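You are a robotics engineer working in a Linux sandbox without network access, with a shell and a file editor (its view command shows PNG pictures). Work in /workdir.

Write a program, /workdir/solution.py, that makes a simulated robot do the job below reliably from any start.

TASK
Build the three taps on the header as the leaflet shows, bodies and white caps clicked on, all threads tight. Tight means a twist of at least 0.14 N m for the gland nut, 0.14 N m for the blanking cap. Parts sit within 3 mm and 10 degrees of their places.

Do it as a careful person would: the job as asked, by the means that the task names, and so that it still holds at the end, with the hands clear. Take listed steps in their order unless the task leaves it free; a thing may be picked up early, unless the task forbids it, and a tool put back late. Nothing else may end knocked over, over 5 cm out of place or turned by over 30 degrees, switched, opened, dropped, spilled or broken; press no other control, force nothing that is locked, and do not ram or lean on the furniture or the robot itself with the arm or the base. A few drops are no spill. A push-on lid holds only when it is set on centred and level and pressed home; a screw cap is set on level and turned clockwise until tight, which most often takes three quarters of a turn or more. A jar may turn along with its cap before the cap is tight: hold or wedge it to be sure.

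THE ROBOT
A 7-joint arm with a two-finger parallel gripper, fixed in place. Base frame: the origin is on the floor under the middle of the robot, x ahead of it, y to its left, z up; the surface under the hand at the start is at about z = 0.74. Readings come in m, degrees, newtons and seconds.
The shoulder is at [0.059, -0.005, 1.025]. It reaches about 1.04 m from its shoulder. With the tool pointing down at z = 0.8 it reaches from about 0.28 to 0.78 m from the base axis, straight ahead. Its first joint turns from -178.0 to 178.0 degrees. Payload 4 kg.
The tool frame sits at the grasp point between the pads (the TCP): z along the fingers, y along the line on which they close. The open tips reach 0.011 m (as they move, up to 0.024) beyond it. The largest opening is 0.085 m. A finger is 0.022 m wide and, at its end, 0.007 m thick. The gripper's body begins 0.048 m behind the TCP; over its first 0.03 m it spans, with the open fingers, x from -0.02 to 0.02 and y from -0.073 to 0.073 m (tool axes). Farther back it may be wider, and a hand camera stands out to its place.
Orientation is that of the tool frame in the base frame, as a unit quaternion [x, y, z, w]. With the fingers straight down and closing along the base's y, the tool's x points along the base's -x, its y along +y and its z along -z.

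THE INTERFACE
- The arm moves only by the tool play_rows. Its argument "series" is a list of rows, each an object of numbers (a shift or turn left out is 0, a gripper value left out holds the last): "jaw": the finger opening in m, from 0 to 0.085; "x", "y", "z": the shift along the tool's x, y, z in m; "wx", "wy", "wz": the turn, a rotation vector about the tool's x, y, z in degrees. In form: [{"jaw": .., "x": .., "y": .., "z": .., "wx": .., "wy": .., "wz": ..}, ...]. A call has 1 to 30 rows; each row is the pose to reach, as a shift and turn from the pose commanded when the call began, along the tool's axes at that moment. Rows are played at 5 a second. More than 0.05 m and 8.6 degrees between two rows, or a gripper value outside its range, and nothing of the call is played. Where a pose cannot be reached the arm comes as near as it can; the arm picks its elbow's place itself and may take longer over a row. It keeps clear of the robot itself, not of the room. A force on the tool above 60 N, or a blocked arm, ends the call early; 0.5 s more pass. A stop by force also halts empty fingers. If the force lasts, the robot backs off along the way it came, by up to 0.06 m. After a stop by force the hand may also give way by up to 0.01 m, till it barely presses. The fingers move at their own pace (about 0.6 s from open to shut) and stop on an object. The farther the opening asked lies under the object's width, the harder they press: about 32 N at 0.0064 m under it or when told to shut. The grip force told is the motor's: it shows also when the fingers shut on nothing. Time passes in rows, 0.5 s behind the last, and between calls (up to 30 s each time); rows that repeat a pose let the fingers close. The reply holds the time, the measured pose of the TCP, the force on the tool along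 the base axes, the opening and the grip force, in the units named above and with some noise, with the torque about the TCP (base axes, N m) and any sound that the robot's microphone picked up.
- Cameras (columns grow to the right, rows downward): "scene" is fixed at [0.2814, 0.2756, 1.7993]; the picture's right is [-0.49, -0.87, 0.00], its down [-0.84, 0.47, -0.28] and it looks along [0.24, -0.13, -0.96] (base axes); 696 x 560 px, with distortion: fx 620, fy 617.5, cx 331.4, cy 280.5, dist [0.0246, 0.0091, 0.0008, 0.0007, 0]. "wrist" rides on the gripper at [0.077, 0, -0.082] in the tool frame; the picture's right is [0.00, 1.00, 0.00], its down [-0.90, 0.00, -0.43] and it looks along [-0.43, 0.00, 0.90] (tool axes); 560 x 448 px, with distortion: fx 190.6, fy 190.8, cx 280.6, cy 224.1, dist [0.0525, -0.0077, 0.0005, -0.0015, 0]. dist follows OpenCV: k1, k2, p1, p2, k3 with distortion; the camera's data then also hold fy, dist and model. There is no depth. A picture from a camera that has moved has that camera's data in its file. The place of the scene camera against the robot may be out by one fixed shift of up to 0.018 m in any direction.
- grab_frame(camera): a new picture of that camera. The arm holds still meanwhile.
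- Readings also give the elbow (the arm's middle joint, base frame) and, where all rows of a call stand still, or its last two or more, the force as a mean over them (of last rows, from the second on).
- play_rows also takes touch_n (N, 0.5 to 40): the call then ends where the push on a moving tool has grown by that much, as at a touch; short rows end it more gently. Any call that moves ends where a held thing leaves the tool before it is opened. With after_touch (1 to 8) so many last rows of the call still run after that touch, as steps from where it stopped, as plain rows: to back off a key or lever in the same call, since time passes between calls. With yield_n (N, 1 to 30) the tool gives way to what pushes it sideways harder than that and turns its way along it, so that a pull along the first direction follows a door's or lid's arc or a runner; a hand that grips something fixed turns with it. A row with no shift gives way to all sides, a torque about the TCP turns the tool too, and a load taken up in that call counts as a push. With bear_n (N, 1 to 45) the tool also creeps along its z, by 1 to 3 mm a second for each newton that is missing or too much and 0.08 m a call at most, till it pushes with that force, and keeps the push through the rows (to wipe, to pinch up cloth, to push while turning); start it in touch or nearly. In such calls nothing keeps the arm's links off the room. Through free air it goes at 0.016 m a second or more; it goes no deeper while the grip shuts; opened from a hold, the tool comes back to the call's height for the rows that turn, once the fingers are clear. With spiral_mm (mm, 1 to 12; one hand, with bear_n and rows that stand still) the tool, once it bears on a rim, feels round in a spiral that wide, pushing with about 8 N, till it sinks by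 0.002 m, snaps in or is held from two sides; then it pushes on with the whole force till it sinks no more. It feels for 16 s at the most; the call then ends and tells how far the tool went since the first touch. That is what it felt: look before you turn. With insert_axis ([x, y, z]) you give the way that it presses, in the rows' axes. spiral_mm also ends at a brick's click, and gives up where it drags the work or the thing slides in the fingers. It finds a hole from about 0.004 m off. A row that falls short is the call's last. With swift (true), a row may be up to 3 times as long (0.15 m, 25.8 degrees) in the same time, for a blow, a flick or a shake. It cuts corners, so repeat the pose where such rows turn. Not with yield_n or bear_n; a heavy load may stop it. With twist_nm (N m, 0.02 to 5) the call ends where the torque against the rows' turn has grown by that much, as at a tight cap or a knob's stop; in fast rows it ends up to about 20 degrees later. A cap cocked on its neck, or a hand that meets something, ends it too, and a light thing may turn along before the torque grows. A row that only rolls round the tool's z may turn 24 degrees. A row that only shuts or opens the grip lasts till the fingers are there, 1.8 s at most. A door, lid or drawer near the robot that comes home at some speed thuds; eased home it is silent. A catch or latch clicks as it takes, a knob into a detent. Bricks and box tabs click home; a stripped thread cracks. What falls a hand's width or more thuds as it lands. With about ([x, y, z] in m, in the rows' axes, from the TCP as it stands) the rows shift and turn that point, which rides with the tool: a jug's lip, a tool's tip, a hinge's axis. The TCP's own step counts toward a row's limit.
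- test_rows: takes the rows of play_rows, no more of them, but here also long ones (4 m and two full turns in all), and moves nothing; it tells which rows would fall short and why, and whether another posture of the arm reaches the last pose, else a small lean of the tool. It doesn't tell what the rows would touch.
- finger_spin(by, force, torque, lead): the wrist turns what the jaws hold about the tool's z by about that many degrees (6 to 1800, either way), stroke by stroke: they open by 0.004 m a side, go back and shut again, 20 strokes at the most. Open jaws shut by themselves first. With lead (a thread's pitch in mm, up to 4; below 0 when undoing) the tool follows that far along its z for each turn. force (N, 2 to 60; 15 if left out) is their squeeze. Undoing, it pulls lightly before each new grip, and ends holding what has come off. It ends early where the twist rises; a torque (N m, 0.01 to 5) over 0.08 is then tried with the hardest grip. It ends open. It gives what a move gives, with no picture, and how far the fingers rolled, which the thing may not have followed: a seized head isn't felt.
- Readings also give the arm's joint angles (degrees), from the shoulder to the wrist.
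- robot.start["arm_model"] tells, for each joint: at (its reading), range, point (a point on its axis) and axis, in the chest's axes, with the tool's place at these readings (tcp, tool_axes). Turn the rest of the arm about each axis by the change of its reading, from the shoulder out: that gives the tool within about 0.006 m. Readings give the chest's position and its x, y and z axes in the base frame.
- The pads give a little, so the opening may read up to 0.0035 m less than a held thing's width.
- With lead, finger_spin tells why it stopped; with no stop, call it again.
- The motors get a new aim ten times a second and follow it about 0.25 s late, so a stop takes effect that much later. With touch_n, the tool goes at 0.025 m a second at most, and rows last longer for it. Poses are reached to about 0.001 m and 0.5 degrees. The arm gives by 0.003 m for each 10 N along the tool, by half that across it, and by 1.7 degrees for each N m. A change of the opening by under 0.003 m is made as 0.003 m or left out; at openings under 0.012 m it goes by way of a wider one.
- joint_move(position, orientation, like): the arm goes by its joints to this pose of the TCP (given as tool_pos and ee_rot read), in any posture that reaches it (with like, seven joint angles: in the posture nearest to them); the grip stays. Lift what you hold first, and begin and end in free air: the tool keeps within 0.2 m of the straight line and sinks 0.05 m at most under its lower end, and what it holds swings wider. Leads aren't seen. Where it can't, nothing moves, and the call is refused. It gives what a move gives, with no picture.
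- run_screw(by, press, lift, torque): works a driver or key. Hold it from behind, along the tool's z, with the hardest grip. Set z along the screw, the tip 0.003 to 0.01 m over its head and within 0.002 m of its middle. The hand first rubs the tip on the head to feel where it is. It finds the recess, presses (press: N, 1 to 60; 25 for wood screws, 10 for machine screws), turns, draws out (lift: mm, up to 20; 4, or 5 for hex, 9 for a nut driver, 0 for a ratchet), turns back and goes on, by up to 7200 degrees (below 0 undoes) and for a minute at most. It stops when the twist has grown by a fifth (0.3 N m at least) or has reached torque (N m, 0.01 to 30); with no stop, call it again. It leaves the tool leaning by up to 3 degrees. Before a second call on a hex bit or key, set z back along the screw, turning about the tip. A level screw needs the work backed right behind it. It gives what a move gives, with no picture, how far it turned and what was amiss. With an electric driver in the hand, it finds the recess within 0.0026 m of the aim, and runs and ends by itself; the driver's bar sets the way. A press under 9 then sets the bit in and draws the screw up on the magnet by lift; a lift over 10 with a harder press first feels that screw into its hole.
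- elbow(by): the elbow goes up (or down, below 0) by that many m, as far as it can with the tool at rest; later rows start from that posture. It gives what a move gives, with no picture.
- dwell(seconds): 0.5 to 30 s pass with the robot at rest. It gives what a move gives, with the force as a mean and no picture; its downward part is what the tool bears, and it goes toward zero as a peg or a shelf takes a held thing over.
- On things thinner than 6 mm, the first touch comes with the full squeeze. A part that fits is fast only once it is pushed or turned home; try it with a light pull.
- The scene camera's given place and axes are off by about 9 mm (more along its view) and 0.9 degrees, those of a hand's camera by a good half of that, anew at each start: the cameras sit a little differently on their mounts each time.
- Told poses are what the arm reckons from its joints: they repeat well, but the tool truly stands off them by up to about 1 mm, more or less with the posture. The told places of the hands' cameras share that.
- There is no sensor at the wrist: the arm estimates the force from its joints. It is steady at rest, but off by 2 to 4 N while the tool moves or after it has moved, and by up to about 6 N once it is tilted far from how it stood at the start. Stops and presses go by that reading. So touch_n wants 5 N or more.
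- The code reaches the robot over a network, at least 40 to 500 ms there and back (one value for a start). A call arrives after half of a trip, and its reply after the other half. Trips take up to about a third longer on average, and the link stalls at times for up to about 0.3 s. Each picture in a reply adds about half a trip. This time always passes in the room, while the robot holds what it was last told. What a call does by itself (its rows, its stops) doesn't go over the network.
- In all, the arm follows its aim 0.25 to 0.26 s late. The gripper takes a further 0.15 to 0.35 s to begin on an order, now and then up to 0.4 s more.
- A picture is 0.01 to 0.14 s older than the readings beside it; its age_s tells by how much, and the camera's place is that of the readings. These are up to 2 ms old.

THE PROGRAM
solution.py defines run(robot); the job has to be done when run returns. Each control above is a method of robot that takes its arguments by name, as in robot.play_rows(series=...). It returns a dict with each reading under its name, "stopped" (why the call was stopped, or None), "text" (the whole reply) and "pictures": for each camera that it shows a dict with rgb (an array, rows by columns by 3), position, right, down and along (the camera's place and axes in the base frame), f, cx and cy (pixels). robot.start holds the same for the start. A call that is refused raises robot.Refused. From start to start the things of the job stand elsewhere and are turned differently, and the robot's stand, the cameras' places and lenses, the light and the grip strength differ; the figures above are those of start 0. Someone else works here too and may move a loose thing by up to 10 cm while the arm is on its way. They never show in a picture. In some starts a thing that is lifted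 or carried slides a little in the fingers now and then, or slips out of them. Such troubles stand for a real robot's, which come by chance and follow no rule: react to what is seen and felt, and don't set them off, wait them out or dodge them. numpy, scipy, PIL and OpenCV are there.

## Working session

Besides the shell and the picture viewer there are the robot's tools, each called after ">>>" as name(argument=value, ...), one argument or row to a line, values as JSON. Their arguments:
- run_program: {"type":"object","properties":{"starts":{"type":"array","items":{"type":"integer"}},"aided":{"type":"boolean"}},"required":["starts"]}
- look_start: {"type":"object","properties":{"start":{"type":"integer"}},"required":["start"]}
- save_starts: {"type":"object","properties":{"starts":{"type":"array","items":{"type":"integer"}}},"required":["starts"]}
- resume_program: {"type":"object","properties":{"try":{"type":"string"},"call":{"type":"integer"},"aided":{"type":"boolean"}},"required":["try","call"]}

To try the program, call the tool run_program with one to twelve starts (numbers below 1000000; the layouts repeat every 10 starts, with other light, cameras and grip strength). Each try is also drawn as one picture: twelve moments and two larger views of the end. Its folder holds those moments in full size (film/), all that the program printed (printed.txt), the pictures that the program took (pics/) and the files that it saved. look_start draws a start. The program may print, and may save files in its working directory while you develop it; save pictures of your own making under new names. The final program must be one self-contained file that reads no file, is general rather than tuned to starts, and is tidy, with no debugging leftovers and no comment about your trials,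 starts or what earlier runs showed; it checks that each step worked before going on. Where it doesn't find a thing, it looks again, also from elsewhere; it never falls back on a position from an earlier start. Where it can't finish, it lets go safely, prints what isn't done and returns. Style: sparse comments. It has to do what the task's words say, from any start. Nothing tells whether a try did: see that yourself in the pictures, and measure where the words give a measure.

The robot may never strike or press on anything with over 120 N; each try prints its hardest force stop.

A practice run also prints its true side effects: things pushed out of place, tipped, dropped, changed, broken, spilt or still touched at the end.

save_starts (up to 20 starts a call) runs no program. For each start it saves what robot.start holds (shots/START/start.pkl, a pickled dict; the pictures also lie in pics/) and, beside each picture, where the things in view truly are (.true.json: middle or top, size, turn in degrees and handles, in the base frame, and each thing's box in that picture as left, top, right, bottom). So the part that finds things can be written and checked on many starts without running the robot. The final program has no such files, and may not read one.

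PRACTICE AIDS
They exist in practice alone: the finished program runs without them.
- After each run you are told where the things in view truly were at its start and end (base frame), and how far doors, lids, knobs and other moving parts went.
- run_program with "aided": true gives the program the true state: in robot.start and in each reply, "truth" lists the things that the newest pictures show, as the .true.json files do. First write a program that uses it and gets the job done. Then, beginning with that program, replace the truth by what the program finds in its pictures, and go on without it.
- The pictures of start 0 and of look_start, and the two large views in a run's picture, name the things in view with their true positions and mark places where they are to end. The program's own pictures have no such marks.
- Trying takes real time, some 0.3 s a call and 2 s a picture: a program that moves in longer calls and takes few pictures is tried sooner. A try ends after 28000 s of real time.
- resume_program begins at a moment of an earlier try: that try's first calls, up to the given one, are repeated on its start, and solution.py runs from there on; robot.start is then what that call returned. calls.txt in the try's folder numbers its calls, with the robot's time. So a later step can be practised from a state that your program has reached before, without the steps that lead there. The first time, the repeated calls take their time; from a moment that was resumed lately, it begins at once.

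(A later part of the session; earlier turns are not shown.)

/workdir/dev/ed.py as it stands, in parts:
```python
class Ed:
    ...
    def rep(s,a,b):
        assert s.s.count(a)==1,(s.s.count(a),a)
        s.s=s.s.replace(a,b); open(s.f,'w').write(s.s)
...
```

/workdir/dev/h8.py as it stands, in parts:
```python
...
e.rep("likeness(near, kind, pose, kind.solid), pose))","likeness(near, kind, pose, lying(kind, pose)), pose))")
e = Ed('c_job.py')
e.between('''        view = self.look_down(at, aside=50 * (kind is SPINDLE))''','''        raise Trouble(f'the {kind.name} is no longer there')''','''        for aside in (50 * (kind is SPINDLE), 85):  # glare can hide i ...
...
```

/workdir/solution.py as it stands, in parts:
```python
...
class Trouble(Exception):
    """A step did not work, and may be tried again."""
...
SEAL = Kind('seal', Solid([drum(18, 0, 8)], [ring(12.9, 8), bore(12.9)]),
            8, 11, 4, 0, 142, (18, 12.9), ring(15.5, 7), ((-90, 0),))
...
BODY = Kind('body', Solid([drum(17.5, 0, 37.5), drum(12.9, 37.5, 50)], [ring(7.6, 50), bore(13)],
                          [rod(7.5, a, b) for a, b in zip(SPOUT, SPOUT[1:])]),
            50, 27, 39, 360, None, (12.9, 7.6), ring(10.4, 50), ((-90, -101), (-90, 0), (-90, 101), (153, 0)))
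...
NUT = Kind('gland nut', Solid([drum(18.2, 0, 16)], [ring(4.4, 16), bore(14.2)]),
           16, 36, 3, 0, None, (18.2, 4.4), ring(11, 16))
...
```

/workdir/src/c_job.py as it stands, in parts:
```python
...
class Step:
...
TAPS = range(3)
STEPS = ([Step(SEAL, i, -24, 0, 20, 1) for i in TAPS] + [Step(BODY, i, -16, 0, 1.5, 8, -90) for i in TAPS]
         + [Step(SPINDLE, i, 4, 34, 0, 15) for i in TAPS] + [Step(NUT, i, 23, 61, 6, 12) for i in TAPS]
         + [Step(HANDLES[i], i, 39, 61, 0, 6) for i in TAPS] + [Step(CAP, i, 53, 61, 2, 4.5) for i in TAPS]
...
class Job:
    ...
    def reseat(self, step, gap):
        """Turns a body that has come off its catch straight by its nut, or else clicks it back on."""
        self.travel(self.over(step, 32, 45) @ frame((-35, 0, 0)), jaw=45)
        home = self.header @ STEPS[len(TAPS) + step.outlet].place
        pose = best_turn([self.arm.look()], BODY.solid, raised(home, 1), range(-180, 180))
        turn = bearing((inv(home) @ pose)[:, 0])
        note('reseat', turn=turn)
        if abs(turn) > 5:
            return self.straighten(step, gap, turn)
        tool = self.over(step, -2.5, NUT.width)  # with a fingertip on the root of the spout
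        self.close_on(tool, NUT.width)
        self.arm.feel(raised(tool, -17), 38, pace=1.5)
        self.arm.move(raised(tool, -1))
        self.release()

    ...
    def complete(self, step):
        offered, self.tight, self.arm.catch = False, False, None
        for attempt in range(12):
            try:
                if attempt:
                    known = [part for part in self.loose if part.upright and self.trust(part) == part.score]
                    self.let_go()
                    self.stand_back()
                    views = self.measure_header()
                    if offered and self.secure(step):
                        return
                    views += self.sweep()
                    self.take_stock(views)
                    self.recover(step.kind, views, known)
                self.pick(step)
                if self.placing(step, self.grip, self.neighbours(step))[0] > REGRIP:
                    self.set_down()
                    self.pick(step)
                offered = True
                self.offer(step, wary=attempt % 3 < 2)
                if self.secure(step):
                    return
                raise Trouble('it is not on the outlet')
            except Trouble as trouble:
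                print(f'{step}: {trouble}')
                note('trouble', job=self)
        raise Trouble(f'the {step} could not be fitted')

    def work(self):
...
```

>>> run_program(
  starts=[207,209,210,213,215,216,218,221,222,224,227,228],
  aided=true,
)

```text
start 207: the program ran to its end; ended at 1757 s after 920 calls; force stops 0; side effects: none; picture: runs/045_start207/film.png
truly, at the start (base frame, m): tap header middle [0.628, 0.024, 0.775], turned -3.0 degrees; outlet seal middle [0.517, 0.375, 0.748], turned -88.0 degrees; tap spindle middle [0.52, -0.18, 0.772], turned -90.0 degrees; red wing handle middle [0.684, -0.33, 0.751], turned -90.0 degrees; outlet seal middle [0.52, 0.295, 0.748], turned -88.0 degrees; tap spindle middle [0.52, -0.26, 0.772], turned -90.0 degrees; blue wing handle middle [0.739, -0.262, 0.751], turned 110.0 degrees; outlet seal middle [0.523, 0.215, 0.748], turned -88.0 degrees; tap spindle middle [0.52, -0.34, 0.772], turned -90.0 degrees; orange wing handle middle [0.715, -0.194, 0.751], turned 14.0 degrees; tap body middle [0.607, 0.443, 0.769], turned -100.0 degrees; gland nut middle [0.635, -0.341, 0.752], turned 71.0 degrees; handle cap middle [0.794, -0.336, 0.751], turned -26.0 degrees; tap body middle [0.72, 0.37, 0.769], turned 94.0 degrees; gland nut middle [0.58, -0.26, 0.752], turned -90.0 degrees; handle cap middle [0.606, -0.207, 0.751], turned -2.0 degrees
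truly, at the end (base frame, m): tap header middle [0.628, 0.024, 0.775], turned -3.0 degrees; outlet seal middle [0.521, 0.044, 0.79], turned -42.0 degrees; red wing handle middle [0.522, 0.045, 0.856], turned -3.0 degrees; outlet seal middle [0.673, 0.037, 0.79], turned -133.0 degrees; blue wing handle middle [0.597, 0.041, 0.856], turned 177.0 degrees; outlet seal middle [0.597, 0.04, 0.79], turned 178.0 degrees; orange wing handle middle [0.673, 0.037, 0.856], turned -3.0 degrees; tap body middle [0.596, 0.02, 0.819], turned -5.0 degrees; gland nut middle [0.597, 0.041, 0.841], turned 154.0 degrees; handle cap middle [0.521, 0.045, 0.871], turned -29.0 degrees; tap body middle [0.522, 0.024, 0.819], turned 1.0 degrees; gland nut middle [0.521, 0.045, 0.841], turned -63.0 degrees; handle cap middle [0.597, 0.041, 0.871], turned 115.0 degrees; tap body middle [0.672, 0.016, 0.819], turned -3.0 degrees; gland nut middle [0.673, 0.037, 0.841], turned 161.0 degrees; handle cap middle [0.673, 0.037, 0.871], turned 177.0 degrees

start 209: the program ran to its end; ended at 1820 s after 885 calls; force stops 0; side effects: none; picture: runs/045_start209/film.png
truly, at the start (base frame, m): tap header middle [0.575, -0.03, 0.775], turned -90.0 degrees; outlet seal middle [0.521, 0.34, 0.748], turned -92.0 degrees; tap spindle middle [0.52, -0.23, 0.772], turned -90.0 degrees; red wing handle middle [0.79, -0.272, 0.751], turned 140.0 degrees; outlet seal middle [0.519, 0.26, 0.748], turned -92.0 degrees; tap spindle middle [0.52, -0.31, 0.772], turned -90.0 degrees; blue wing handle middle [0.711, -0.32, 0.751], turned 176.0 degrees; outlet seal middle [0.516, 0.18, 0.748], turned -92.0 degrees; tap spindle middle [0.52, -0.39, 0.772], turned -90.0 degrees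; orange wing handle middle [0.574, -0.311, 0.751], turned 37.0 degrees; tap body middle [0.654, 0.378, 0.769], turned 6.0 degrees; gland nut middle [0.698, -0.129, 0.748], turned 6.0 degrees; handle cap middle [0.751, -0.124, 0.747], turned -176.0 degrees; tap body middle [0.751, 0.217, 0.769], turned 130.0 degrees; gland nut middle [0.786, -0.363, 0.752], turned -166.0 degrees; handle cap middle [0.785, -0.12, 0.747], turned -176.0 degrees
truly, at the end (base frame, m): tap header middle [0.575, -0.03, 0.775], turned -90.0 degrees; outlet seal middle [0.59, 0.003, 0.79], turned -155.0 degrees; red wing handle middle [0.59, 0.078, 0.856], turned 90.0 degrees; outlet seal middle [0.59, 0.078, 0.79], turned -114.0 degrees; blue wing handle middle [0.59, 0.003, 0.856], turned 90.0 degrees; outlet seal middle [0.59, -0.074, 0.79], turned -115.0 degrees; orange wing handle middle [0.59, -0.074, 0.856], turned 94.0 degrees; tap body middle [0.569, 0.078, 0.819], turned -90.0 degrees; gland nut middle [0.59, -0.074, 0.841], turned 5.0 degrees; handle cap middle [0.59, 0.002, 0.871], turned 154.0 degrees; tap body middle [0.569, 0.002, 0.819], turned -90.0 degrees; gland nut middle [0.59, 0.078, 0.841], turned 119.0 degrees; handle cap middle [0.59, 0.078, 0.871], turned 124.0 degrees; tap body middle [0.569, -0.073, 0.819], turned -91.0 degrees; gland nut middle [0.59, 0.002, 0.841], turned 26.0 degrees; handle cap middle [0.59, -0.074, 0.871], turned -167.0 degrees

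start 210: the program ran to its end; ended at 1910 s after 885 calls; force stops 0; side effects: none; picture: runs/045_start210/film.png
truly, at the start (base frame, m): tap header middle [0.529, 0.141, 0.775], turned -11.0 degrees; outlet seal middle [0.525, 0.482, 0.748], turned -90.0 degrees; tap spindle middle [0.52, -0.08, 0.772], turned -90.0 degrees; red wing handle middle [0.787, -0.116, 0.751], turned 153.0 degrees; outlet seal middle [0.525, 0.402, 0.748], turned -90.0 degrees; tap spindle middle [0.52, -0.16, 0.772], turned -90.0 degrees; blue wing handle middle [0.646, -0.201, 0.751], turned 22.0 degrees; outlet seal middle [0.525, 0.322, 0.748], turned -90.0 degrees; tap spindle middle [0.52, -0.24, 0.772], turned -90.0 degrees; orange wing handle middle [0.706, -0.082, 0.751], turned 165.0 degrees; tap body middle [0.746, 0.341, 0.769], turned 66.0 degrees; gland nut middle [0.796, 0.009, 0.748], turned -120.0 degrees; handle cap middle [0.65, -0.135, 0.751], turned -168.0 degrees; tap body middle [0.592, 0.551, 0.769], turned 89.0 degrees; gland nut middle [0.794, -0.186, 0.752], turned 148.0 degrees; handle cap middle [0.718, -0.036, 0.747], turned 170.0 degrees
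truly, at the end (base frame, m): tap header middle [0.529, 0.141, 0.775], turned -11.0 degrees; outlet seal middle [0.426, 0.177, 0.79], turned -62.0 degrees; red wing handle middle [0.426, 0.177, 0.856], turned 169.0 degrees; outlet seal middle [0.5, 0.162, 0.79], turned -109.0 degrees; blue wing handle middle [0.5, 0.162, 0.856], turned -11.0 degrees; outlet seal middle [0.575, 0.147, 0.79], turned -169.0 degrees; orange wing handle middle [0.575, 0.147, 0.856], turned 168.0 degrees; tap body middle [0.496, 0.142, 0.819], turned -11.0 degrees; gland nut middle [0.5, 0.162, 0.841], turned -102.0 degrees; handle cap middle [0.426, 0.177, 0.871], turned -121.0 degrees; tap body middle [0.422, 0.157, 0.819], turned -11.0 degrees; gland nut middle [0.426, 0.177, 0.841], turned 137.0 degrees; handle cap middle [0.575, 0.147, 0.871], turned -112.0 degrees; tap body middle [0.571, 0.127, 0.819], turned -9.0 degrees; gland nut middle [0.575, 0.147, 0.841], turned -50.0 degrees; handle cap middle [0.5, 0.162, 0.871], turned 44.0 degrees

start 213: the program ran to its end; ended at 1666 s after 858 calls; force stops 0; side effects: none; picture: runs/045_start213/film.png
truly, at the start (base frame, m): tap header middle [0.636, -0.09, 0.775], turned -20.0 degrees; outlet seal middle [0.524, 0.238, 0.748], turned -91.0 degrees; tap spindle middle [0.52, -0.33, 0.772], turned -90.0 degrees; red wing handle middle [0.69, -0.237, 0.747], turned 98.0 degrees; outlet seal middle [0.522, 0.158, 0.748], turned -91.0 degrees; tap spindle middle [0.52, -0.41, 0.772], turned -90.0 degrees; blue wing handle middle [0.74, -0.442, 0.751], turned 27.0 degrees; outlet seal middle [0.52, 0.078, 0.748], turned -91.0 degrees; tap spindle middle [0.52, -0.49, 0.772], turned -90.0 degrees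; orange wing handle middle [0.636, -0.48, 0.751], turned 123.0 degrees; tap body middle [0.713, 0.268, 0.769], turned -148.0 degrees; gland nut middle [0.747, -0.317, 0.752], turned -95.0 degrees; handle cap middle [0.75, -0.253, 0.747], turned -102.0 degrees; tap body middle [0.625, 0.16, 0.769], turned -11.0 degrees; gland nut middle [0.58, -0.41, 0.752], turned -90.0 degrees; handle cap middle [0.58, -0.348, 0.751], turned -110.0 degrees
truly, at the end (base frame, m): tap header middle [0.636, -0.09, 0.775], turned -20.0 degrees; red wing handle middle [0.539, -0.039, 0.856], turned 161.0 degrees; outlet seal middle [0.682, -0.091, 0.79], turned -98.0 degrees; blue wing handle middle [0.611, -0.064, 0.856], turned -20.0 degrees; outlet seal middle [0.611, -0.065, 0.79], turned 177.0 degrees; orange wing handle middle [0.682, -0.091, 0.856], turned 160.0 degrees; tap body middle [0.533, -0.059, 0.819], turned -19.0 degrees; gland nut middle [0.682, -0.091, 0.841], turned -24.0 degrees; handle cap middle [0.611, -0.065, 0.871], turned -136.0 degrees; tap body middle [0.604, -0.085, 0.819], turned -19.0 degrees; gland nut middle [0.611, -0.065, 0.841], turned -65.0 degrees; handle cap middle [0.682, -0.091, 0.871], turned -179.0 degrees; tap body middle [0.674, -0.11, 0.819], turned -23.0 degrees; gland nut middle [0.54, -0.039, 0.841], turned 66.0 degrees; handle cap middle [0.539, -0.039, 0.871], turned 135.0 degrees; blanking cap middle [0.746, -0.114, 0.805], turned 166.0 degrees

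start 215: the program ran to its end; ended at 1494 s after 731 calls; force stops 0; side effects: none; picture: runs/045_start215/film.png
truly, at the start (base frame, m): tap header middle [0.573, -0.132, 0.775], turned -90.0 degrees; outlet seal middle [0.521, 0.251, 0.748], turned -91.0 degrees; tap spindle middle [0.52, -0.33, 0.772], turned -90.0 degrees; red wing handle middle [0.764, -0.484, 0.751], turned 162.0 degrees; outlet seal middle [0.52, 0.171, 0.748], turned -91.0 degrees; tap spindle middle [0.52, -0.41, 0.772], turned -90.0 degrees; blue wing handle middle [0.703, -0.251, 0.747], turned 153.0 degrees; outlet seal middle [0.519, 0.091, 0.748], turned -91.0 degrees; tap spindle middle [0.52, -0.49, 0.772], turned -90.0 degrees; orange wing handle middle [0.638, -0.404, 0.751], turned 82.0 degrees; tap body middle [0.722, 0.13, 0.769], turned 16.0 degrees; gland nut middle [0.767, -0.39, 0.752], turned -173.0 degrees; handle cap middle [0.704, -0.184, 0.747], turned -103.0 degrees; tap body middle [0.596, 0.158, 0.769], turned -127.0 degrees; gland nut middle [0.67, -0.334, 0.752], turned -1.0 degrees; handle cap middle [0.74, -0.435, 0.751], turned -123.0 degrees
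truly, at the end (base frame, m): tap header middle [0.573, -0.132, 0.775], turned -90.0 degrees; outlet seal middle [0.588, -0.024, 0.79], turned -152.0 degrees; red wing handle middle [0.588, -0.024, 0.856], turned 90.0 degrees; outlet seal middle [0.588, -0.176, 0.79], turned -140.0 degrees; blue wing handle middle [0.588, -0.1, 0.856], turned 90.0 degrees; outlet seal middle [0.588, -0.1, 0.79], turned -111.0 degrees; orange wing handle middle [0.588, -0.176, 0.856], turned 92.0 degrees; tap body middle [0.568, -0.024, 0.819], turned -90.0 degrees; gland nut middle [0.588, -0.1, 0.841], turned 124.0 degrees; handle cap middle [0.588, -0.176, 0.871], turned -103.0 degrees; tap body middle [0.567, -0.1, 0.819], turned -90.0 degrees; gland nut middle [0.589, -0.024, 0.841], turned 13.0 degrees; handle cap middle [0.588, -0.024, 0.871], turned 170.0 degrees; tap body middle [0.567, -0.177, 0.819], turned -89.0 degrees; gland nut middle [0.588, -0.176, 0.841], turned -74.0 degrees; handle cap middle [0.588, -0.1, 0.871], turned 119.0 degrees

start 216: the program ran to its end; ended at 1611 s after 771 calls; force stops 0; side effects: none; picture: runs/045_start216/film.png
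truly, at the start (base frame, m): tap header middle [0.659, 0.003, 0.775], turned -5.0 degrees; outlet seal middle [0.495, 0.335, 0.748], turned -87.0 degrees; tap spindle middle [0.52, -0.23, 0.772], turned -90.0 degrees; red wing handle middle [0.751, -0.115, 0.747], turned 115.0 degrees; outlet seal middle [0.5, 0.256, 0.748], turned -87.0 degrees; tap spindle middle [0.52, -0.31, 0.772], turned -90.0 degrees; blue wing handle middle [0.734, -0.339, 0.751], turned 121.0 degrees; outlet seal middle [0.505, 0.176, 0.748], turned -87.0 degrees; tap spindle middle [0.52, -0.39, 0.772], turned -90.0 degrees; orange wing handle middle [0.64, -0.23, 0.751], turned -90.0 degrees; tap body middle [0.632, 0.365, 0.769], turned 75.0 degrees; gland nut middle [0.58, -0.23, 0.752], turned -90.0 degrees; handle cap middle [0.7, -0.143, 0.747], turned -148.0 degrees; tap body middle [0.605, 0.225, 0.77], turned 164.0 degrees; gland nut middle [0.636, -0.391, 0.752], turned -122.0 degrees; handle cap middle [0.586, -0.32, 0.751], turned 131.0 degrees
truly, at the end (base frame, m): tap header middle [0.659, 0.003, 0.775], turned -5.0 degrees; outlet seal middle [0.703, 0.014, 0.79], turned -136.0 degrees; red wing handle middle [0.552, 0.027, 0.856], turned 175.0 degrees; outlet seal middle [0.552, 0.027, 0.79], turned -58.0 degrees; blue wing handle middle [0.628, 0.021, 0.856], turned 175.0 degrees; outlet seal middle [0.628, 0.02, 0.79], turned 171.0 degrees; orange wing handle middle [0.704, 0.015, 0.856], turned -5.0 degrees; tap body middle [0.626, 0.0, 0.819], turned -5.0 degrees; gland nut middle [0.704, 0.014, 0.841], turned -19.0 degrees; handle cap middle [0.704, 0.014, 0.871], turned -138.0 degrees; tap body middle [0.702, -0.007, 0.819], turned -5.0 degrees; gland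 nut middle [0.552, 0.027, 0.841], turned -42.0 degrees; handle cap middle [0.628, 0.021, 0.871], turned 171.0 degrees; tap body middle [0.551, 0.006, 0.819], turned -5.0 degrees; gland nut middle [0.628, 0.021, 0.841], turned 17.0 degrees; handle cap middle [0.552, 0.027, 0.871], turned -179.0 degrees

start 218: the program ran to its end; ended at 1954 s after 948 calls; force stops 0; side effects: none; picture: runs/045_start218/film.png
truly, at the start (base frame, m): tap header middle [0.575, 0.12, 0.775], turned -90.0 degrees; outlet seal middle [0.515, 0.488, 0.748], turned -88.0 degrees; tap spindle middle [0.52, -0.08, 0.772], turned -90.0 degrees; red wing handle middle [0.725, -0.134, 0.751], turned -82.0 degrees; outlet seal middle [0.518, 0.408, 0.748], turned -88.0 degrees; tap spindle middle [0.52, -0.16, 0.772], turned -90.0 degrees; blue wing handle middle [0.685, 0.051, 0.747], turned -74.0 degrees; outlet seal middle [0.522, 0.328, 0.748], turned -88.0 degrees; tap spindle middle [0.52, -0.24, 0.772], turned -90.0 degrees; orange wing handle middle [0.788, -0.102, 0.751], turned 73.0 degrees; tap body middle [0.601, 0.51, 0.77], turned 58.0 degrees; gland nut middle [0.605, -0.137, 0.752], turned 63.0 degrees; handle cap middle [0.728, 0.041, 0.747], turned -48.0 degrees; tap body middle [0.746, 0.498, 0.769], turned 62.0 degrees; gland nut middle [0.683, -0.211, 0.752], turned -179.0 degrees; handle cap middle [0.791, 0.046, 0.747], turned 25.0 degrees
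truly, at the end (base frame, m): tap header middle [0.575, 0.12, 0.775], turned -90.0 degrees; outlet seal middle [0.59, 0.151, 0.79], turned -127.0 degrees; red wing handle middle [0.59, 0.228, 0.856], turned -91.0 degrees; outlet seal middle [0.59, 0.228, 0.79], turned -141.0 degrees; blue wing handle middle [0.59, 0.152, 0.856], turned -90.0 degrees; outlet seal middle [0.59, 0.076, 0.79], turned -109.0 degrees; orange wing handle middle [0.59, 0.076, 0.856], turned 90.0 degrees; tap body middle [0.569, 0.151, 0.819], turned -86.0 degrees; gland nut middle [0.59, 0.152, 0.841], turned 93.0 degrees; handle cap middle [0.59, 0.152, 0.871], turned -108.0 degrees; tap body middle [0.569, 0.228, 0.819], turned -91.0 degrees; gland nut middle [0.59, 0.076, 0.841], turned -149.0 degrees; handle cap middle [0.59, 0.076, 0.871], turned -31.0 degrees; tap body middle [0.569, 0.076, 0.819], turned -91.0 degrees; gland nut middle [0.59, 0.228, 0.841], turned -35.0 degrees; handle cap middle [0.59, 0.228, 0.872], turned 129.0 degrees

start 221: the program ran to its end; ended at 1824 s after 801 calls; force stops 0; side effects: none; picture: runs/045_start221/film.png
truly, at the start (base frame, m): tap header middle [0.575, 0.17, 0.775], turned -90.0 degrees; outlet seal middle [0.525, 0.532, 0.748], turned -90.0 degrees; tap spindle middle [0.52, -0.03, 0.772], turned -90.0 degrees; red wing handle middle [0.701, 0.056, 0.747], turned 64.0 degrees; outlet seal middle [0.525, 0.452, 0.748], turned -90.0 degrees; tap spindle middle [0.52, -0.11, 0.772], turned -90.0 degrees; blue wing handle middle [0.757, -0.122, 0.751], turned 173.0 degrees; outlet seal middle [0.525, 0.372, 0.748], turned -90.0 degrees; tap spindle middle [0.52, -0.19, 0.772], turned -90.0 degrees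; orange wing handle middle [0.639, -0.106, 0.751], turned 142.0 degrees; tap body middle [0.557, 0.603, 0.769], turned -129.0 degrees; gland nut middle [0.617, -0.2, 0.752], turned 177.0 degrees; handle cap middle [0.769, 0.015, 0.747], turned 23.0 degrees; tap body middle [0.722, 0.564, 0.769], turned -7.0 degrees; gland nut middle [0.694, -0.181, 0.752], turned -142.0 degrees; handle cap middle [0.77, -0.074, 0.751], turned 62.0 degrees
truly, at the end (base frame, m): tap header middle [0.575, 0.17, 0.775], turned -90.0 degrees; outlet seal middle [0.589, 0.203, 0.79], turned -156.0 degrees; red wing handle middle [0.589, 0.278, 0.856], turned 90.0 degrees; outlet seal middle [0.589, 0.278, 0.79], turned -137.0 degrees; blue wing handle middle [0.589, 0.202, 0.856], turned 90.0 degrees; outlet seal middle [0.59, 0.126, 0.79], turned -106.0 degrees; orange wing handle middle [0.589, 0.126, 0.856], turned 90.0 degrees; tap body middle [0.569, 0.202, 0.819], turned -91.0 degrees; gland nut middle [0.589, 0.278, 0.841], turned -139.0 degrees; handle cap middle [0.589, 0.202, 0.871], turned 23.0 degrees; tap body middle [0.568, 0.279, 0.819], turned -92.0 degrees; gland nut middle [0.59, 0.202, 0.841], turned -112.0 degrees; handle cap middle [0.589, 0.278, 0.871], turned 37.0 degrees; tap body middle [0.569, 0.126, 0.819], turned -90.0 degrees; gland nut middle [0.59, 0.126, 0.841], turned 8.0 degrees; handle cap middle [0.589, 0.126, 0.871], turned -2.0 degrees

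start 222: the program ran to its end; ended at 1802 s after 820 calls; force stops 0; side effects: none; picture: runs/045_start222/film.png
truly, at the start (base frame, m): tap header middle [0.575, -0.03, 0.775], turned -90.0 degrees; outlet seal middle [0.517, 0.331, 0.748], turned -89.0 degrees; tap spindle middle [0.52, -0.23, 0.772], turned -90.0 degrees; red wing handle middle [0.776, -0.135, 0.747], turned -153.0 degrees; outlet seal middle [0.519, 0.251, 0.748], turned -89.0 degrees; tap spindle middle [0.52, -0.31, 0.772], turned -90.0 degrees; blue wing handle middle [0.721, -0.271, 0.751], turned 19.0 degrees; outlet seal middle [0.521, 0.171, 0.748], turned -89.0 degrees; tap spindle middle [0.52, -0.39, 0.772], turned -90.0 degrees; orange wing handle middle [0.791, -0.223, 0.751], turned 12.0 degrees; tap body middle [0.684, 0.37, 0.769], turned 42.0 degrees; gland nut middle [0.699, -0.383, 0.752], turned 76.0 degrees; handle cap middle [0.785, -0.291, 0.751], turned -139.0 degrees; tap body middle [0.604, 0.261, 0.769], turned 21.0 degrees; gland nut middle [0.65, -0.317, 0.752], turned -173.0 degrees; handle cap middle [0.695, -0.141, 0.747], turned 158.0 degrees
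truly, at the end (base frame, m): tap header middle [0.575, -0.03, 0.775], turned -90.0 degrees; outlet seal middle [0.59, -0.074, 0.79], turned -146.0 degrees; red wing handle middle [0.59, 0.078, 0.856], turned 91.0 degrees; outlet seal middle [0.59, 0.078, 0.79], turned -136.0 degrees; blue wing handle middle [0.59, 0.002, 0.856], turned -91.0 degrees; outlet seal middle [0.59, 0.002, 0.79], turned -115.0 degrees; orange wing handle middle [0.59, -0.074, 0.856], turned -90.0 degrees; tap body middle [0.569, 0.078, 0.819], turned -90.0 degrees; gland nut middle [0.59, 0.002, 0.841], turned 46.0 degrees; handle cap middle [0.59, 0.078, 0.871], turned 173.0 degrees; tap body middle [0.569, 0.002, 0.819], turned -90.0 degrees; gland nut middle [0.59, -0.074, 0.841], turned -158.0 degrees; handle cap middle [0.59, 0.002, 0.871], turned 172.0 degrees; tap body middle [0.569, -0.074, 0.819], turned -91.0 degrees; gland nut middle [0.59, 0.078, 0.841], turned 115.0 degrees; handle cap middle [0.589, -0.074, 0.871], turned 70.0 degrees

start 224: the program ran to its end; ended at 1544 s after 831 calls; force stops 0; side effects: none; picture: runs/045_start224/film.png
truly, at the start (base frame, m): tap header middle [0.575, -0.03, 0.775], turned -90.0 degrees; outlet seal middle [0.525, 0.332, 0.748], turned -90.0 degrees; tap spindle middle [0.52, -0.23, 0.772], turned -90.0 degrees; red wing handle middle [0.679, -0.398, 0.751], turned -106.0 degrees; outlet seal middle [0.525, 0.252, 0.748], turned -90.0 degrees; tap spindle middle [0.52, -0.31, 0.772], turned -90.0 degrees; blue wing handle middle [0.58, -0.324, 0.751], turned -86.0 degrees; outlet seal middle [0.525, 0.172, 0.748], turned -90.0 degrees; tap spindle middle [0.52, -0.39, 0.772], turned -90.0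 degrees; orange wing handle middle [0.609, -0.401, 0.751], turned 115.0 degrees; tap body middle [0.703, 0.342, 0.769], turned -59.0 degrees; gland nut middle [0.734, -0.147, 0.748], turned 83.0 degrees; handle cap middle [0.659, -0.244, 0.751], turned -78.0 degrees; tap body middle [0.601, 0.246, 0.769], turned -75.0 degrees; gland nut middle [0.727, -0.086, 0.748], turned 134.0 degrees; handle cap middle [0.754, -0.403, 0.751], turned -78.0 degrees
truly, at the end (base frame, m): tap header middle [0.575, -0.03, 0.775], turned -90.0 degrees; outlet seal middle [0.59, 0.002, 0.79], turned -147.0 degrees; red wing handle middle [0.59, 0.078, 0.856], turned -88.0 degrees; outlet seal middle [0.59, 0.078, 0.79], turned -148.0 degrees; blue wing handle middle [0.59, 0.002, 0.856], turned -90.0 degrees; outlet seal middle [0.59, -0.074, 0.79], turned -110.0 degrees; orange wing handle middle [0.589, -0.074, 0.856], turned 90.0 degrees; tap body middle [0.569, 0.078, 0.819], turned -90.0 degrees; gland nut middle [0.59, 0.002, 0.841], turned 83.0 degrees; handle cap middle [0.59, 0.002, 0.872], turned -123.0 degrees; tap body middle [0.569, 0.002, 0.819], turned -90.0 degrees; gland nut middle [0.59, -0.074, 0.841], turned 134.0 degrees; handle cap middle [0.59, 0.078, 0.871], turned -119.0 degrees; tap body middle [0.569, -0.073, 0.819], turned -91.0 degrees; gland nut middle [0.59, 0.078, 0.841], turned 151.0 degrees; handle cap middle [0.589, -0.074, 0.871], turned -17.0 degrees

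start 227: the program ran to its end; ended at 1654 s after 769 calls; force stops 0; side effects: none; picture: runs/045_start227/film.png
truly, at the start (base frame, m): tap header middle [0.628, 0.024, 0.775], turned -3.0 degrees; outlet seal middle [0.517, 0.375, 0.748], turned -88.0 degrees; tap spindle middle [0.52, -0.18, 0.772], turned -90.0 degrees; red wing handle middle [0.684, -0.33, 0.751], turned -90.0 degrees; outlet seal middle [0.52, 0.295, 0.748], turned -88.0 degrees; tap spindle middle [0.52, -0.26, 0.772], turned -90.0 degrees; blue wing handle middle [0.739, -0.262, 0.751], turned 110.0 degrees; outlet seal middle [0.523, 0.215, 0.748], turned -88.0 degrees; tap spindle middle [0.52, -0.34, 0.772], turned -90.0 degrees; orange wing handle middle [0.715, -0.194, 0.751], turned 14.0 degrees; tap body middle [0.607, 0.443, 0.769], turned -100.0 degrees; gland nut middle [0.635, -0.341, 0.752], turned 71.0 degrees; handle cap middle [0.794, -0.336, 0.751], turned -26.0 degrees; tap body middle [0.72, 0.37, 0.769], turned 94.0 degrees; gland nut middle [0.58, -0.26, 0.752], turned -90.0 degrees; handle cap middle [0.606, -0.207, 0.751], turned -2.0 degrees
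truly, at the end (base frame, m): tap header middle [0.628, 0.024, 0.775], turned -3.0 degrees; outlet seal middle [0.673, 0.036, 0.79], turned -137.0 degrees; red wing handle middle [0.521, 0.045, 0.856], turned -3.0 degrees; outlet seal middle [0.521, 0.045, 0.79], turned -60.0 degrees; blue wing handle middle [0.597, 0.041, 0.856], turned 177.0 degrees; orange wing handle middle [0.673, 0.036, 0.856], turned -3.0 degrees; tap body middle [0.596, 0.02, 0.819], turned -4.0 degrees; gland nut middle [0.597, 0.041, 0.841], turned -164.0 degrees; handle cap middle [0.521, 0.045, 0.871], turned -28.0 degrees; tap body middle [0.52, 0.024, 0.819], turned -3.0 degrees; gland nut middle [0.521, 0.045, 0.841], turned -62.0 degrees; handle cap middle [0.673, 0.036, 0.871], turned 97.0 degrees; tap body middle [0.672, 0.016, 0.819], turned -4.0 degrees; gland nut middle [0.673, 0.036, 0.841], turned 161.0 degrees; handle cap middle [0.597, 0.041, 0.871], turned 71.0 degrees; blanking cap middle [0.741, 0.033, 0.805], turned 36.0 degrees

start 228: the program ran to its end; ended at 1639 s after 797 calls; force stops 0; side effects: none; picture: runs/045_start228/film.png
truly, at the start (base frame, m): tap header middle [0.575, 0.12, 0.775], turned -90.0 degrees; outlet seal middle [0.515, 0.488, 0.748], turned -88.0 degrees; tap spindle middle [0.52, -0.08, 0.772], turned -90.0 degrees; red wing handle middle [0.725, -0.134, 0.751], turned -82.0 degrees; outlet seal middle [0.518, 0.408, 0.748], turned -88.0 degrees; tap spindle middle [0.52, -0.16, 0.772], turned -90.0 degrees; blue wing handle middle [0.685, 0.051, 0.747], turned -74.0 degrees; outlet seal middle [0.522, 0.328, 0.748], turned -88.0 degrees; tap spindle middle [0.52, -0.24, 0.772], turned -90.0 degrees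; orange wing handle middle [0.788, -0.102, 0.751], turned 73.0 degrees; tap body middle [0.601, 0.51, 0.77], turned 58.0 degrees; gland nut middle [0.605, -0.137, 0.752], turned 63.0 degrees; handle cap middle [0.728, 0.041, 0.747], turned -48.0 degrees; tap body middle [0.746, 0.498, 0.769], turned 62.0 degrees; gland nut middle [0.683, -0.211, 0.752], turned -179.0 degrees; handle cap middle [0.791, 0.046, 0.747], turned 25.0 degrees
truly, at the end (base frame, m): tap header middle [0.575, 0.12, 0.775], turned -90.0 degrees; outlet seal middle [0.59, 0.228, 0.79], turned -146.0 degrees; red wing handle middle [0.59, 0.228, 0.856], turned -90.0 degrees; outlet seal middle [0.591, 0.152, 0.79], turned -134.0 degrees; blue wing handle middle [0.59, 0.152, 0.856], turned -88.0 degrees; outlet seal middle [0.59, 0.076, 0.79], turned -104.0 degrees; orange wing handle middle [0.59, 0.076, 0.856], turned 90.0 degrees; tap body middle [0.569, 0.151, 0.819], turned -87.0 degrees; gland nut middle [0.59, 0.076, 0.841], turned 93.0 degrees; handle cap middle [0.59, 0.076, 0.871], turned -48.0 degrees; tap body middle [0.569, 0.228, 0.819], turned -90.0 degrees; gland nut middle [0.59, 0.152, 0.841], turned -146.0 degrees; handle cap middle [0.59, 0.152, 0.871], turned -21.0 degrees; tap body middle [0.569, 0.076, 0.819], turned -90.0 degrees; gland nut middle [0.59, 0.228, 0.841], turned -34.0 degrees; handle cap middle [0.59, 0.228, 0.871], turned 55.0 degrees
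```

```bash
cd /workdir/dev; for d in ../runs/045_*; do echo "## $d"; grep -h 'outlet: \|DROPPED\|reseat\|^The three\|^Not done\|Traceback\|STOP [rs][eh]' $d/printed.txt | grep -v 'on purpose\|off its catch' | sed 's/ on the / /; s/ outlet//; s/^ *//' | cut -c1-75 | uniq -c | sed 's/^ *1 //; s/^ *//' | paste -sd'|'; done
```

```text
## ../runs/045_start207
body RINSE: the body is no longer there|DROPPED gland nut COLD|reseat turn=-2.00|white cap COLD: it has slid in the fingers|DROPPED white cap RINSE|The three taps are built and the spare is capped.
## ../runs/045_start209
seal HOT: the seal is no longer there|body RINSE: it has slid in the fingers|spindle COLD: stopped in row 7: the held thing left the tool; the commanded|reseat turn=-61.00|reseat turn=-0.00|DROPPED blue handle COLD|DROPPED white cap COLD|The three taps are built and the spare is capped.
## ../runs/045_start210
body RINSE: the body is no longer there|reseat turn=-0.00|DROPPED red handle HOT|DROPPED white cap HOT|The three taps are built and the spare is capped.
## ../runs/045_start213
reseat turn=1.00|DROPPED red handle HOT|white cap COLD: it has slid in the fingers|DROPPED white cap RINSE|The three taps are built and the spare is capped.
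## ../runs/045_start215
DROPPED gland nut COLD|reseat turn=1.00|DROPPED white cap HOT|The three taps are built and the spare is capped.
## ../runs/045_start216
DROPPED gland nut HOT|reseat turn=128.00|reseat turn=1.00|DROPPED white cap HOT|The three taps are built and the spare is capped.
## ../runs/045_start218
body RINSE: the body is no longer there|reseat turn=-60.00|reseat turn=-0.00|DROPPED white cap COLD|DROPPED blanking cap spare|The three taps are built and the spare is capped.
## ../runs/045_start221
reseat turn=132.00|reseat turn=-3.00|blue handle COLD: the blue handle is no longer there|DROPPED orange handle RINSE|DROPPED white cap HOT|The three taps are built and the spare is capped.
## ../runs/045_start222
reseat turn=129.00|reseat turn=0.00|DROPPED orange handle RINSE|DROPPED white cap HOT|white cap RINSE: the white cap is no longer there|The three taps are built and the spare is capped.
## ../runs/045_start224
reseat turn=-4.00|DROPPED blue handle COLD|DROPPED white cap COLD|The three taps are built and the spare is capped.
## ../runs/045_start227
reseat turn=130.00|reseat turn=-1.00|DROPPED gland nut COLD|DROPPED white cap RINSE|The three taps are built and the spare is capped.
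## ../runs/045_start228
body RINSE: the body is no longer there|reseat turn=1.00|DROPPED red handle HOT|DROPPED white cap HOT|The three taps are built and the spare is capped.
```

```bash
cd /workdir/dev; cat > h9.py <<'EOF'
from ed import Ed
e = Ed('c_job.py')
e.rep('''STEPS = ([Step(SEAL, i, -24, 0, 20, 1) for i in TAPS] + [Step(BODY, i, -16, 0, 1.5, 8, -90) for i in TAPS]
''','''BODIES = [Step(BODY, i, -16, 0, 1.5, 8, -90) for i in TAPS]
STEPS = ([Step(SEAL, i, -24, 0, 20, 1) for i in TAPS] + BODIES
''')
e.rep("STEPS[len(TAPS) + step.outlet].place","BODIES[step.outlet].place")
e.rep('''        raise Trouble(f'the {step} could not be fitted')
''','''        if step.kind is NUT and self.arm.catch == 'pop':
            self.done.remove(BODIES[step.outlet])
        raise Trouble(f'the {step} could not be fitted')
''')
e.rep('''    except Trouble as trouble:
        print(f'Stopped: {trouble}')''','''    except Exception as trouble:
        print(f'Stopped: {trouble}')''')
EOF
python h9.py; cd ..; cp -r src src_045; src/final; sed -n 1,60p solution.py; grep -n '#' solution.py | grep -v -- '-----' | cut -c1-150; grep -n 'open(\|truth\|pickle\|print(' solution.py
```

```text
unused run
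1569 lines
"""Builds the three taps on the header. Lengths are in mm and angles in degrees."""
from collections import Counter
from contextlib import suppress
from dataclasses import dataclass
from functools import cached_property
from itertools import islice, product

import cv2
import numpy as np
from numpy.linalg import inv, norm
from scipy.spatial.transform import Rotation

TABLE = 740.0
BENCH = np.array([[200.0, -700.0], [880.0, 740.0]])


class Trouble(Exception):
    """A step did not work, and may be tried again."""


# ---------------------------------------------------------------- geometry

def frame(at=(0, 0, 0), yaw=0.0, pitch=0.0, roll=0.0):
    pose = np.eye(4)
    pose[:3, :3] = Rotation.from_euler('ZYX', [yaw, pitch, roll], degrees=True).as_matrix()
    pose[:3, 3] = at
    return pose


def hand(at, heading, lean=0.0, side=0.0):
    """Fingers down, camera towards the heading; with a lean the fingers point that way too."""
    return frame(at, heading, -lean, 180 + side)


def nudge(six):
    pose = frame(six[:3])
    pose[:3, :3] = Rotation.from_rotvec(six[3:], degrees=True).as_matrix()
    return pose


def raised(pose, by):
    return frame((0, 0, by)) @ pose


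def moved(pose, points):
    return np.asarray(points, float) @ pose[:3, :3].T + pose[:3, 3]


def unit(v):
    return v / (norm(v, axis=-1, keepdims=True) + 1e-12)


def bearing(v):
    return np.degrees(np.arctan2(v[1], v[0]))


def wrap(angle, period=360):
    return (angle + period / 2) % period - period / 2


138:    width: float  # where it is gripped
139:    tips: float  # height of the fingertips over its foot
140:    period: float  # turn after which it looks the same; 0 if round
142:    rings: tuple  # radii of the round edges of its top
143:    skin: np.ndarray  # points that show its colour
144:    falls: tuple = ((-90, 0), (180, 0))  # pitch and spin of the other ways that it can lie
607:            if kind.period <= 90 and abs(pose[2, 2]) < 0.8:  # its turn about its own axis does not show
622:    FOLDED, REACH = 275, 728  # shoulder to wrist
623:    WRIST = 310  # wrist to TCP
624:    BEND, ROLL = 112, 140  # usable turn of the last two joints, either way
628:        self.catch = None  # what a catch was last heard to do
799:    seat: float  # height of the part's foot over the outlet's top, when home
800:    entry: float  # height of the top of what it goes onto
801:    rest: float  # how far short of home it stops, before it is let go, pushed or turned
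802:    leeway: float  # if it stops more than this earlier, it has caught on an edge
816:REGRIP = 4  # the cost of setting a part down to grip it afresh
853:    rest: np.ndarray | None = None  # how a fallen part is to meet the bench when it is set down
902:            if stance[2, 2] < -0.5 and kind.period and not tipping:  # from another side, as when it lies far off
905:    if abs(stance[2, 2]) < 0.5:  # by its ends, as when it has rolled against a rim
927:    for ends in [] if rims is None else rims.reshape(-1, 2, 2):  # a rim runs on behind the part
940:        self.built = self.building = HEADER  # without and with the part that is being fitted
964:        if abs(arm.reply['joint angles'][4]) > 110:  # the wrist has flipped over
1107:        for aside in (50 * (kind is SPINDLE), 85):  # glare can hide it from straight above
1198:        if by_stem and 1 < arm.opening - grip.width < 3:  # held across the corners of its square
1203:        squashed = part.kind is SEAL and grip.width > 30 and arm.reply['grasp_force'] > 0.7  # gripped across
1235:        # a fallen part also needs room for the next grip on it
1367:        if kind is CAP:  # in the hand's shadow its edges are faint, but it hides the handle's colour
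1422:        tool = self.over(step, -2.5, NUT.width)  # with a fingertip on the root of the spout
1544:            if step.kind in HANDLES:  # the handles alone can still be turned by a touch
1524:                print(f'{step}: {trouble}')
1533:            print(f'Looking again: {trouble}')
1566:        print(f'Stopped: {trouble}')
1569:    print('Not done: ' + '; '.join(undone) if undone else 'The three taps are built and the spare outlet is capped.')
```

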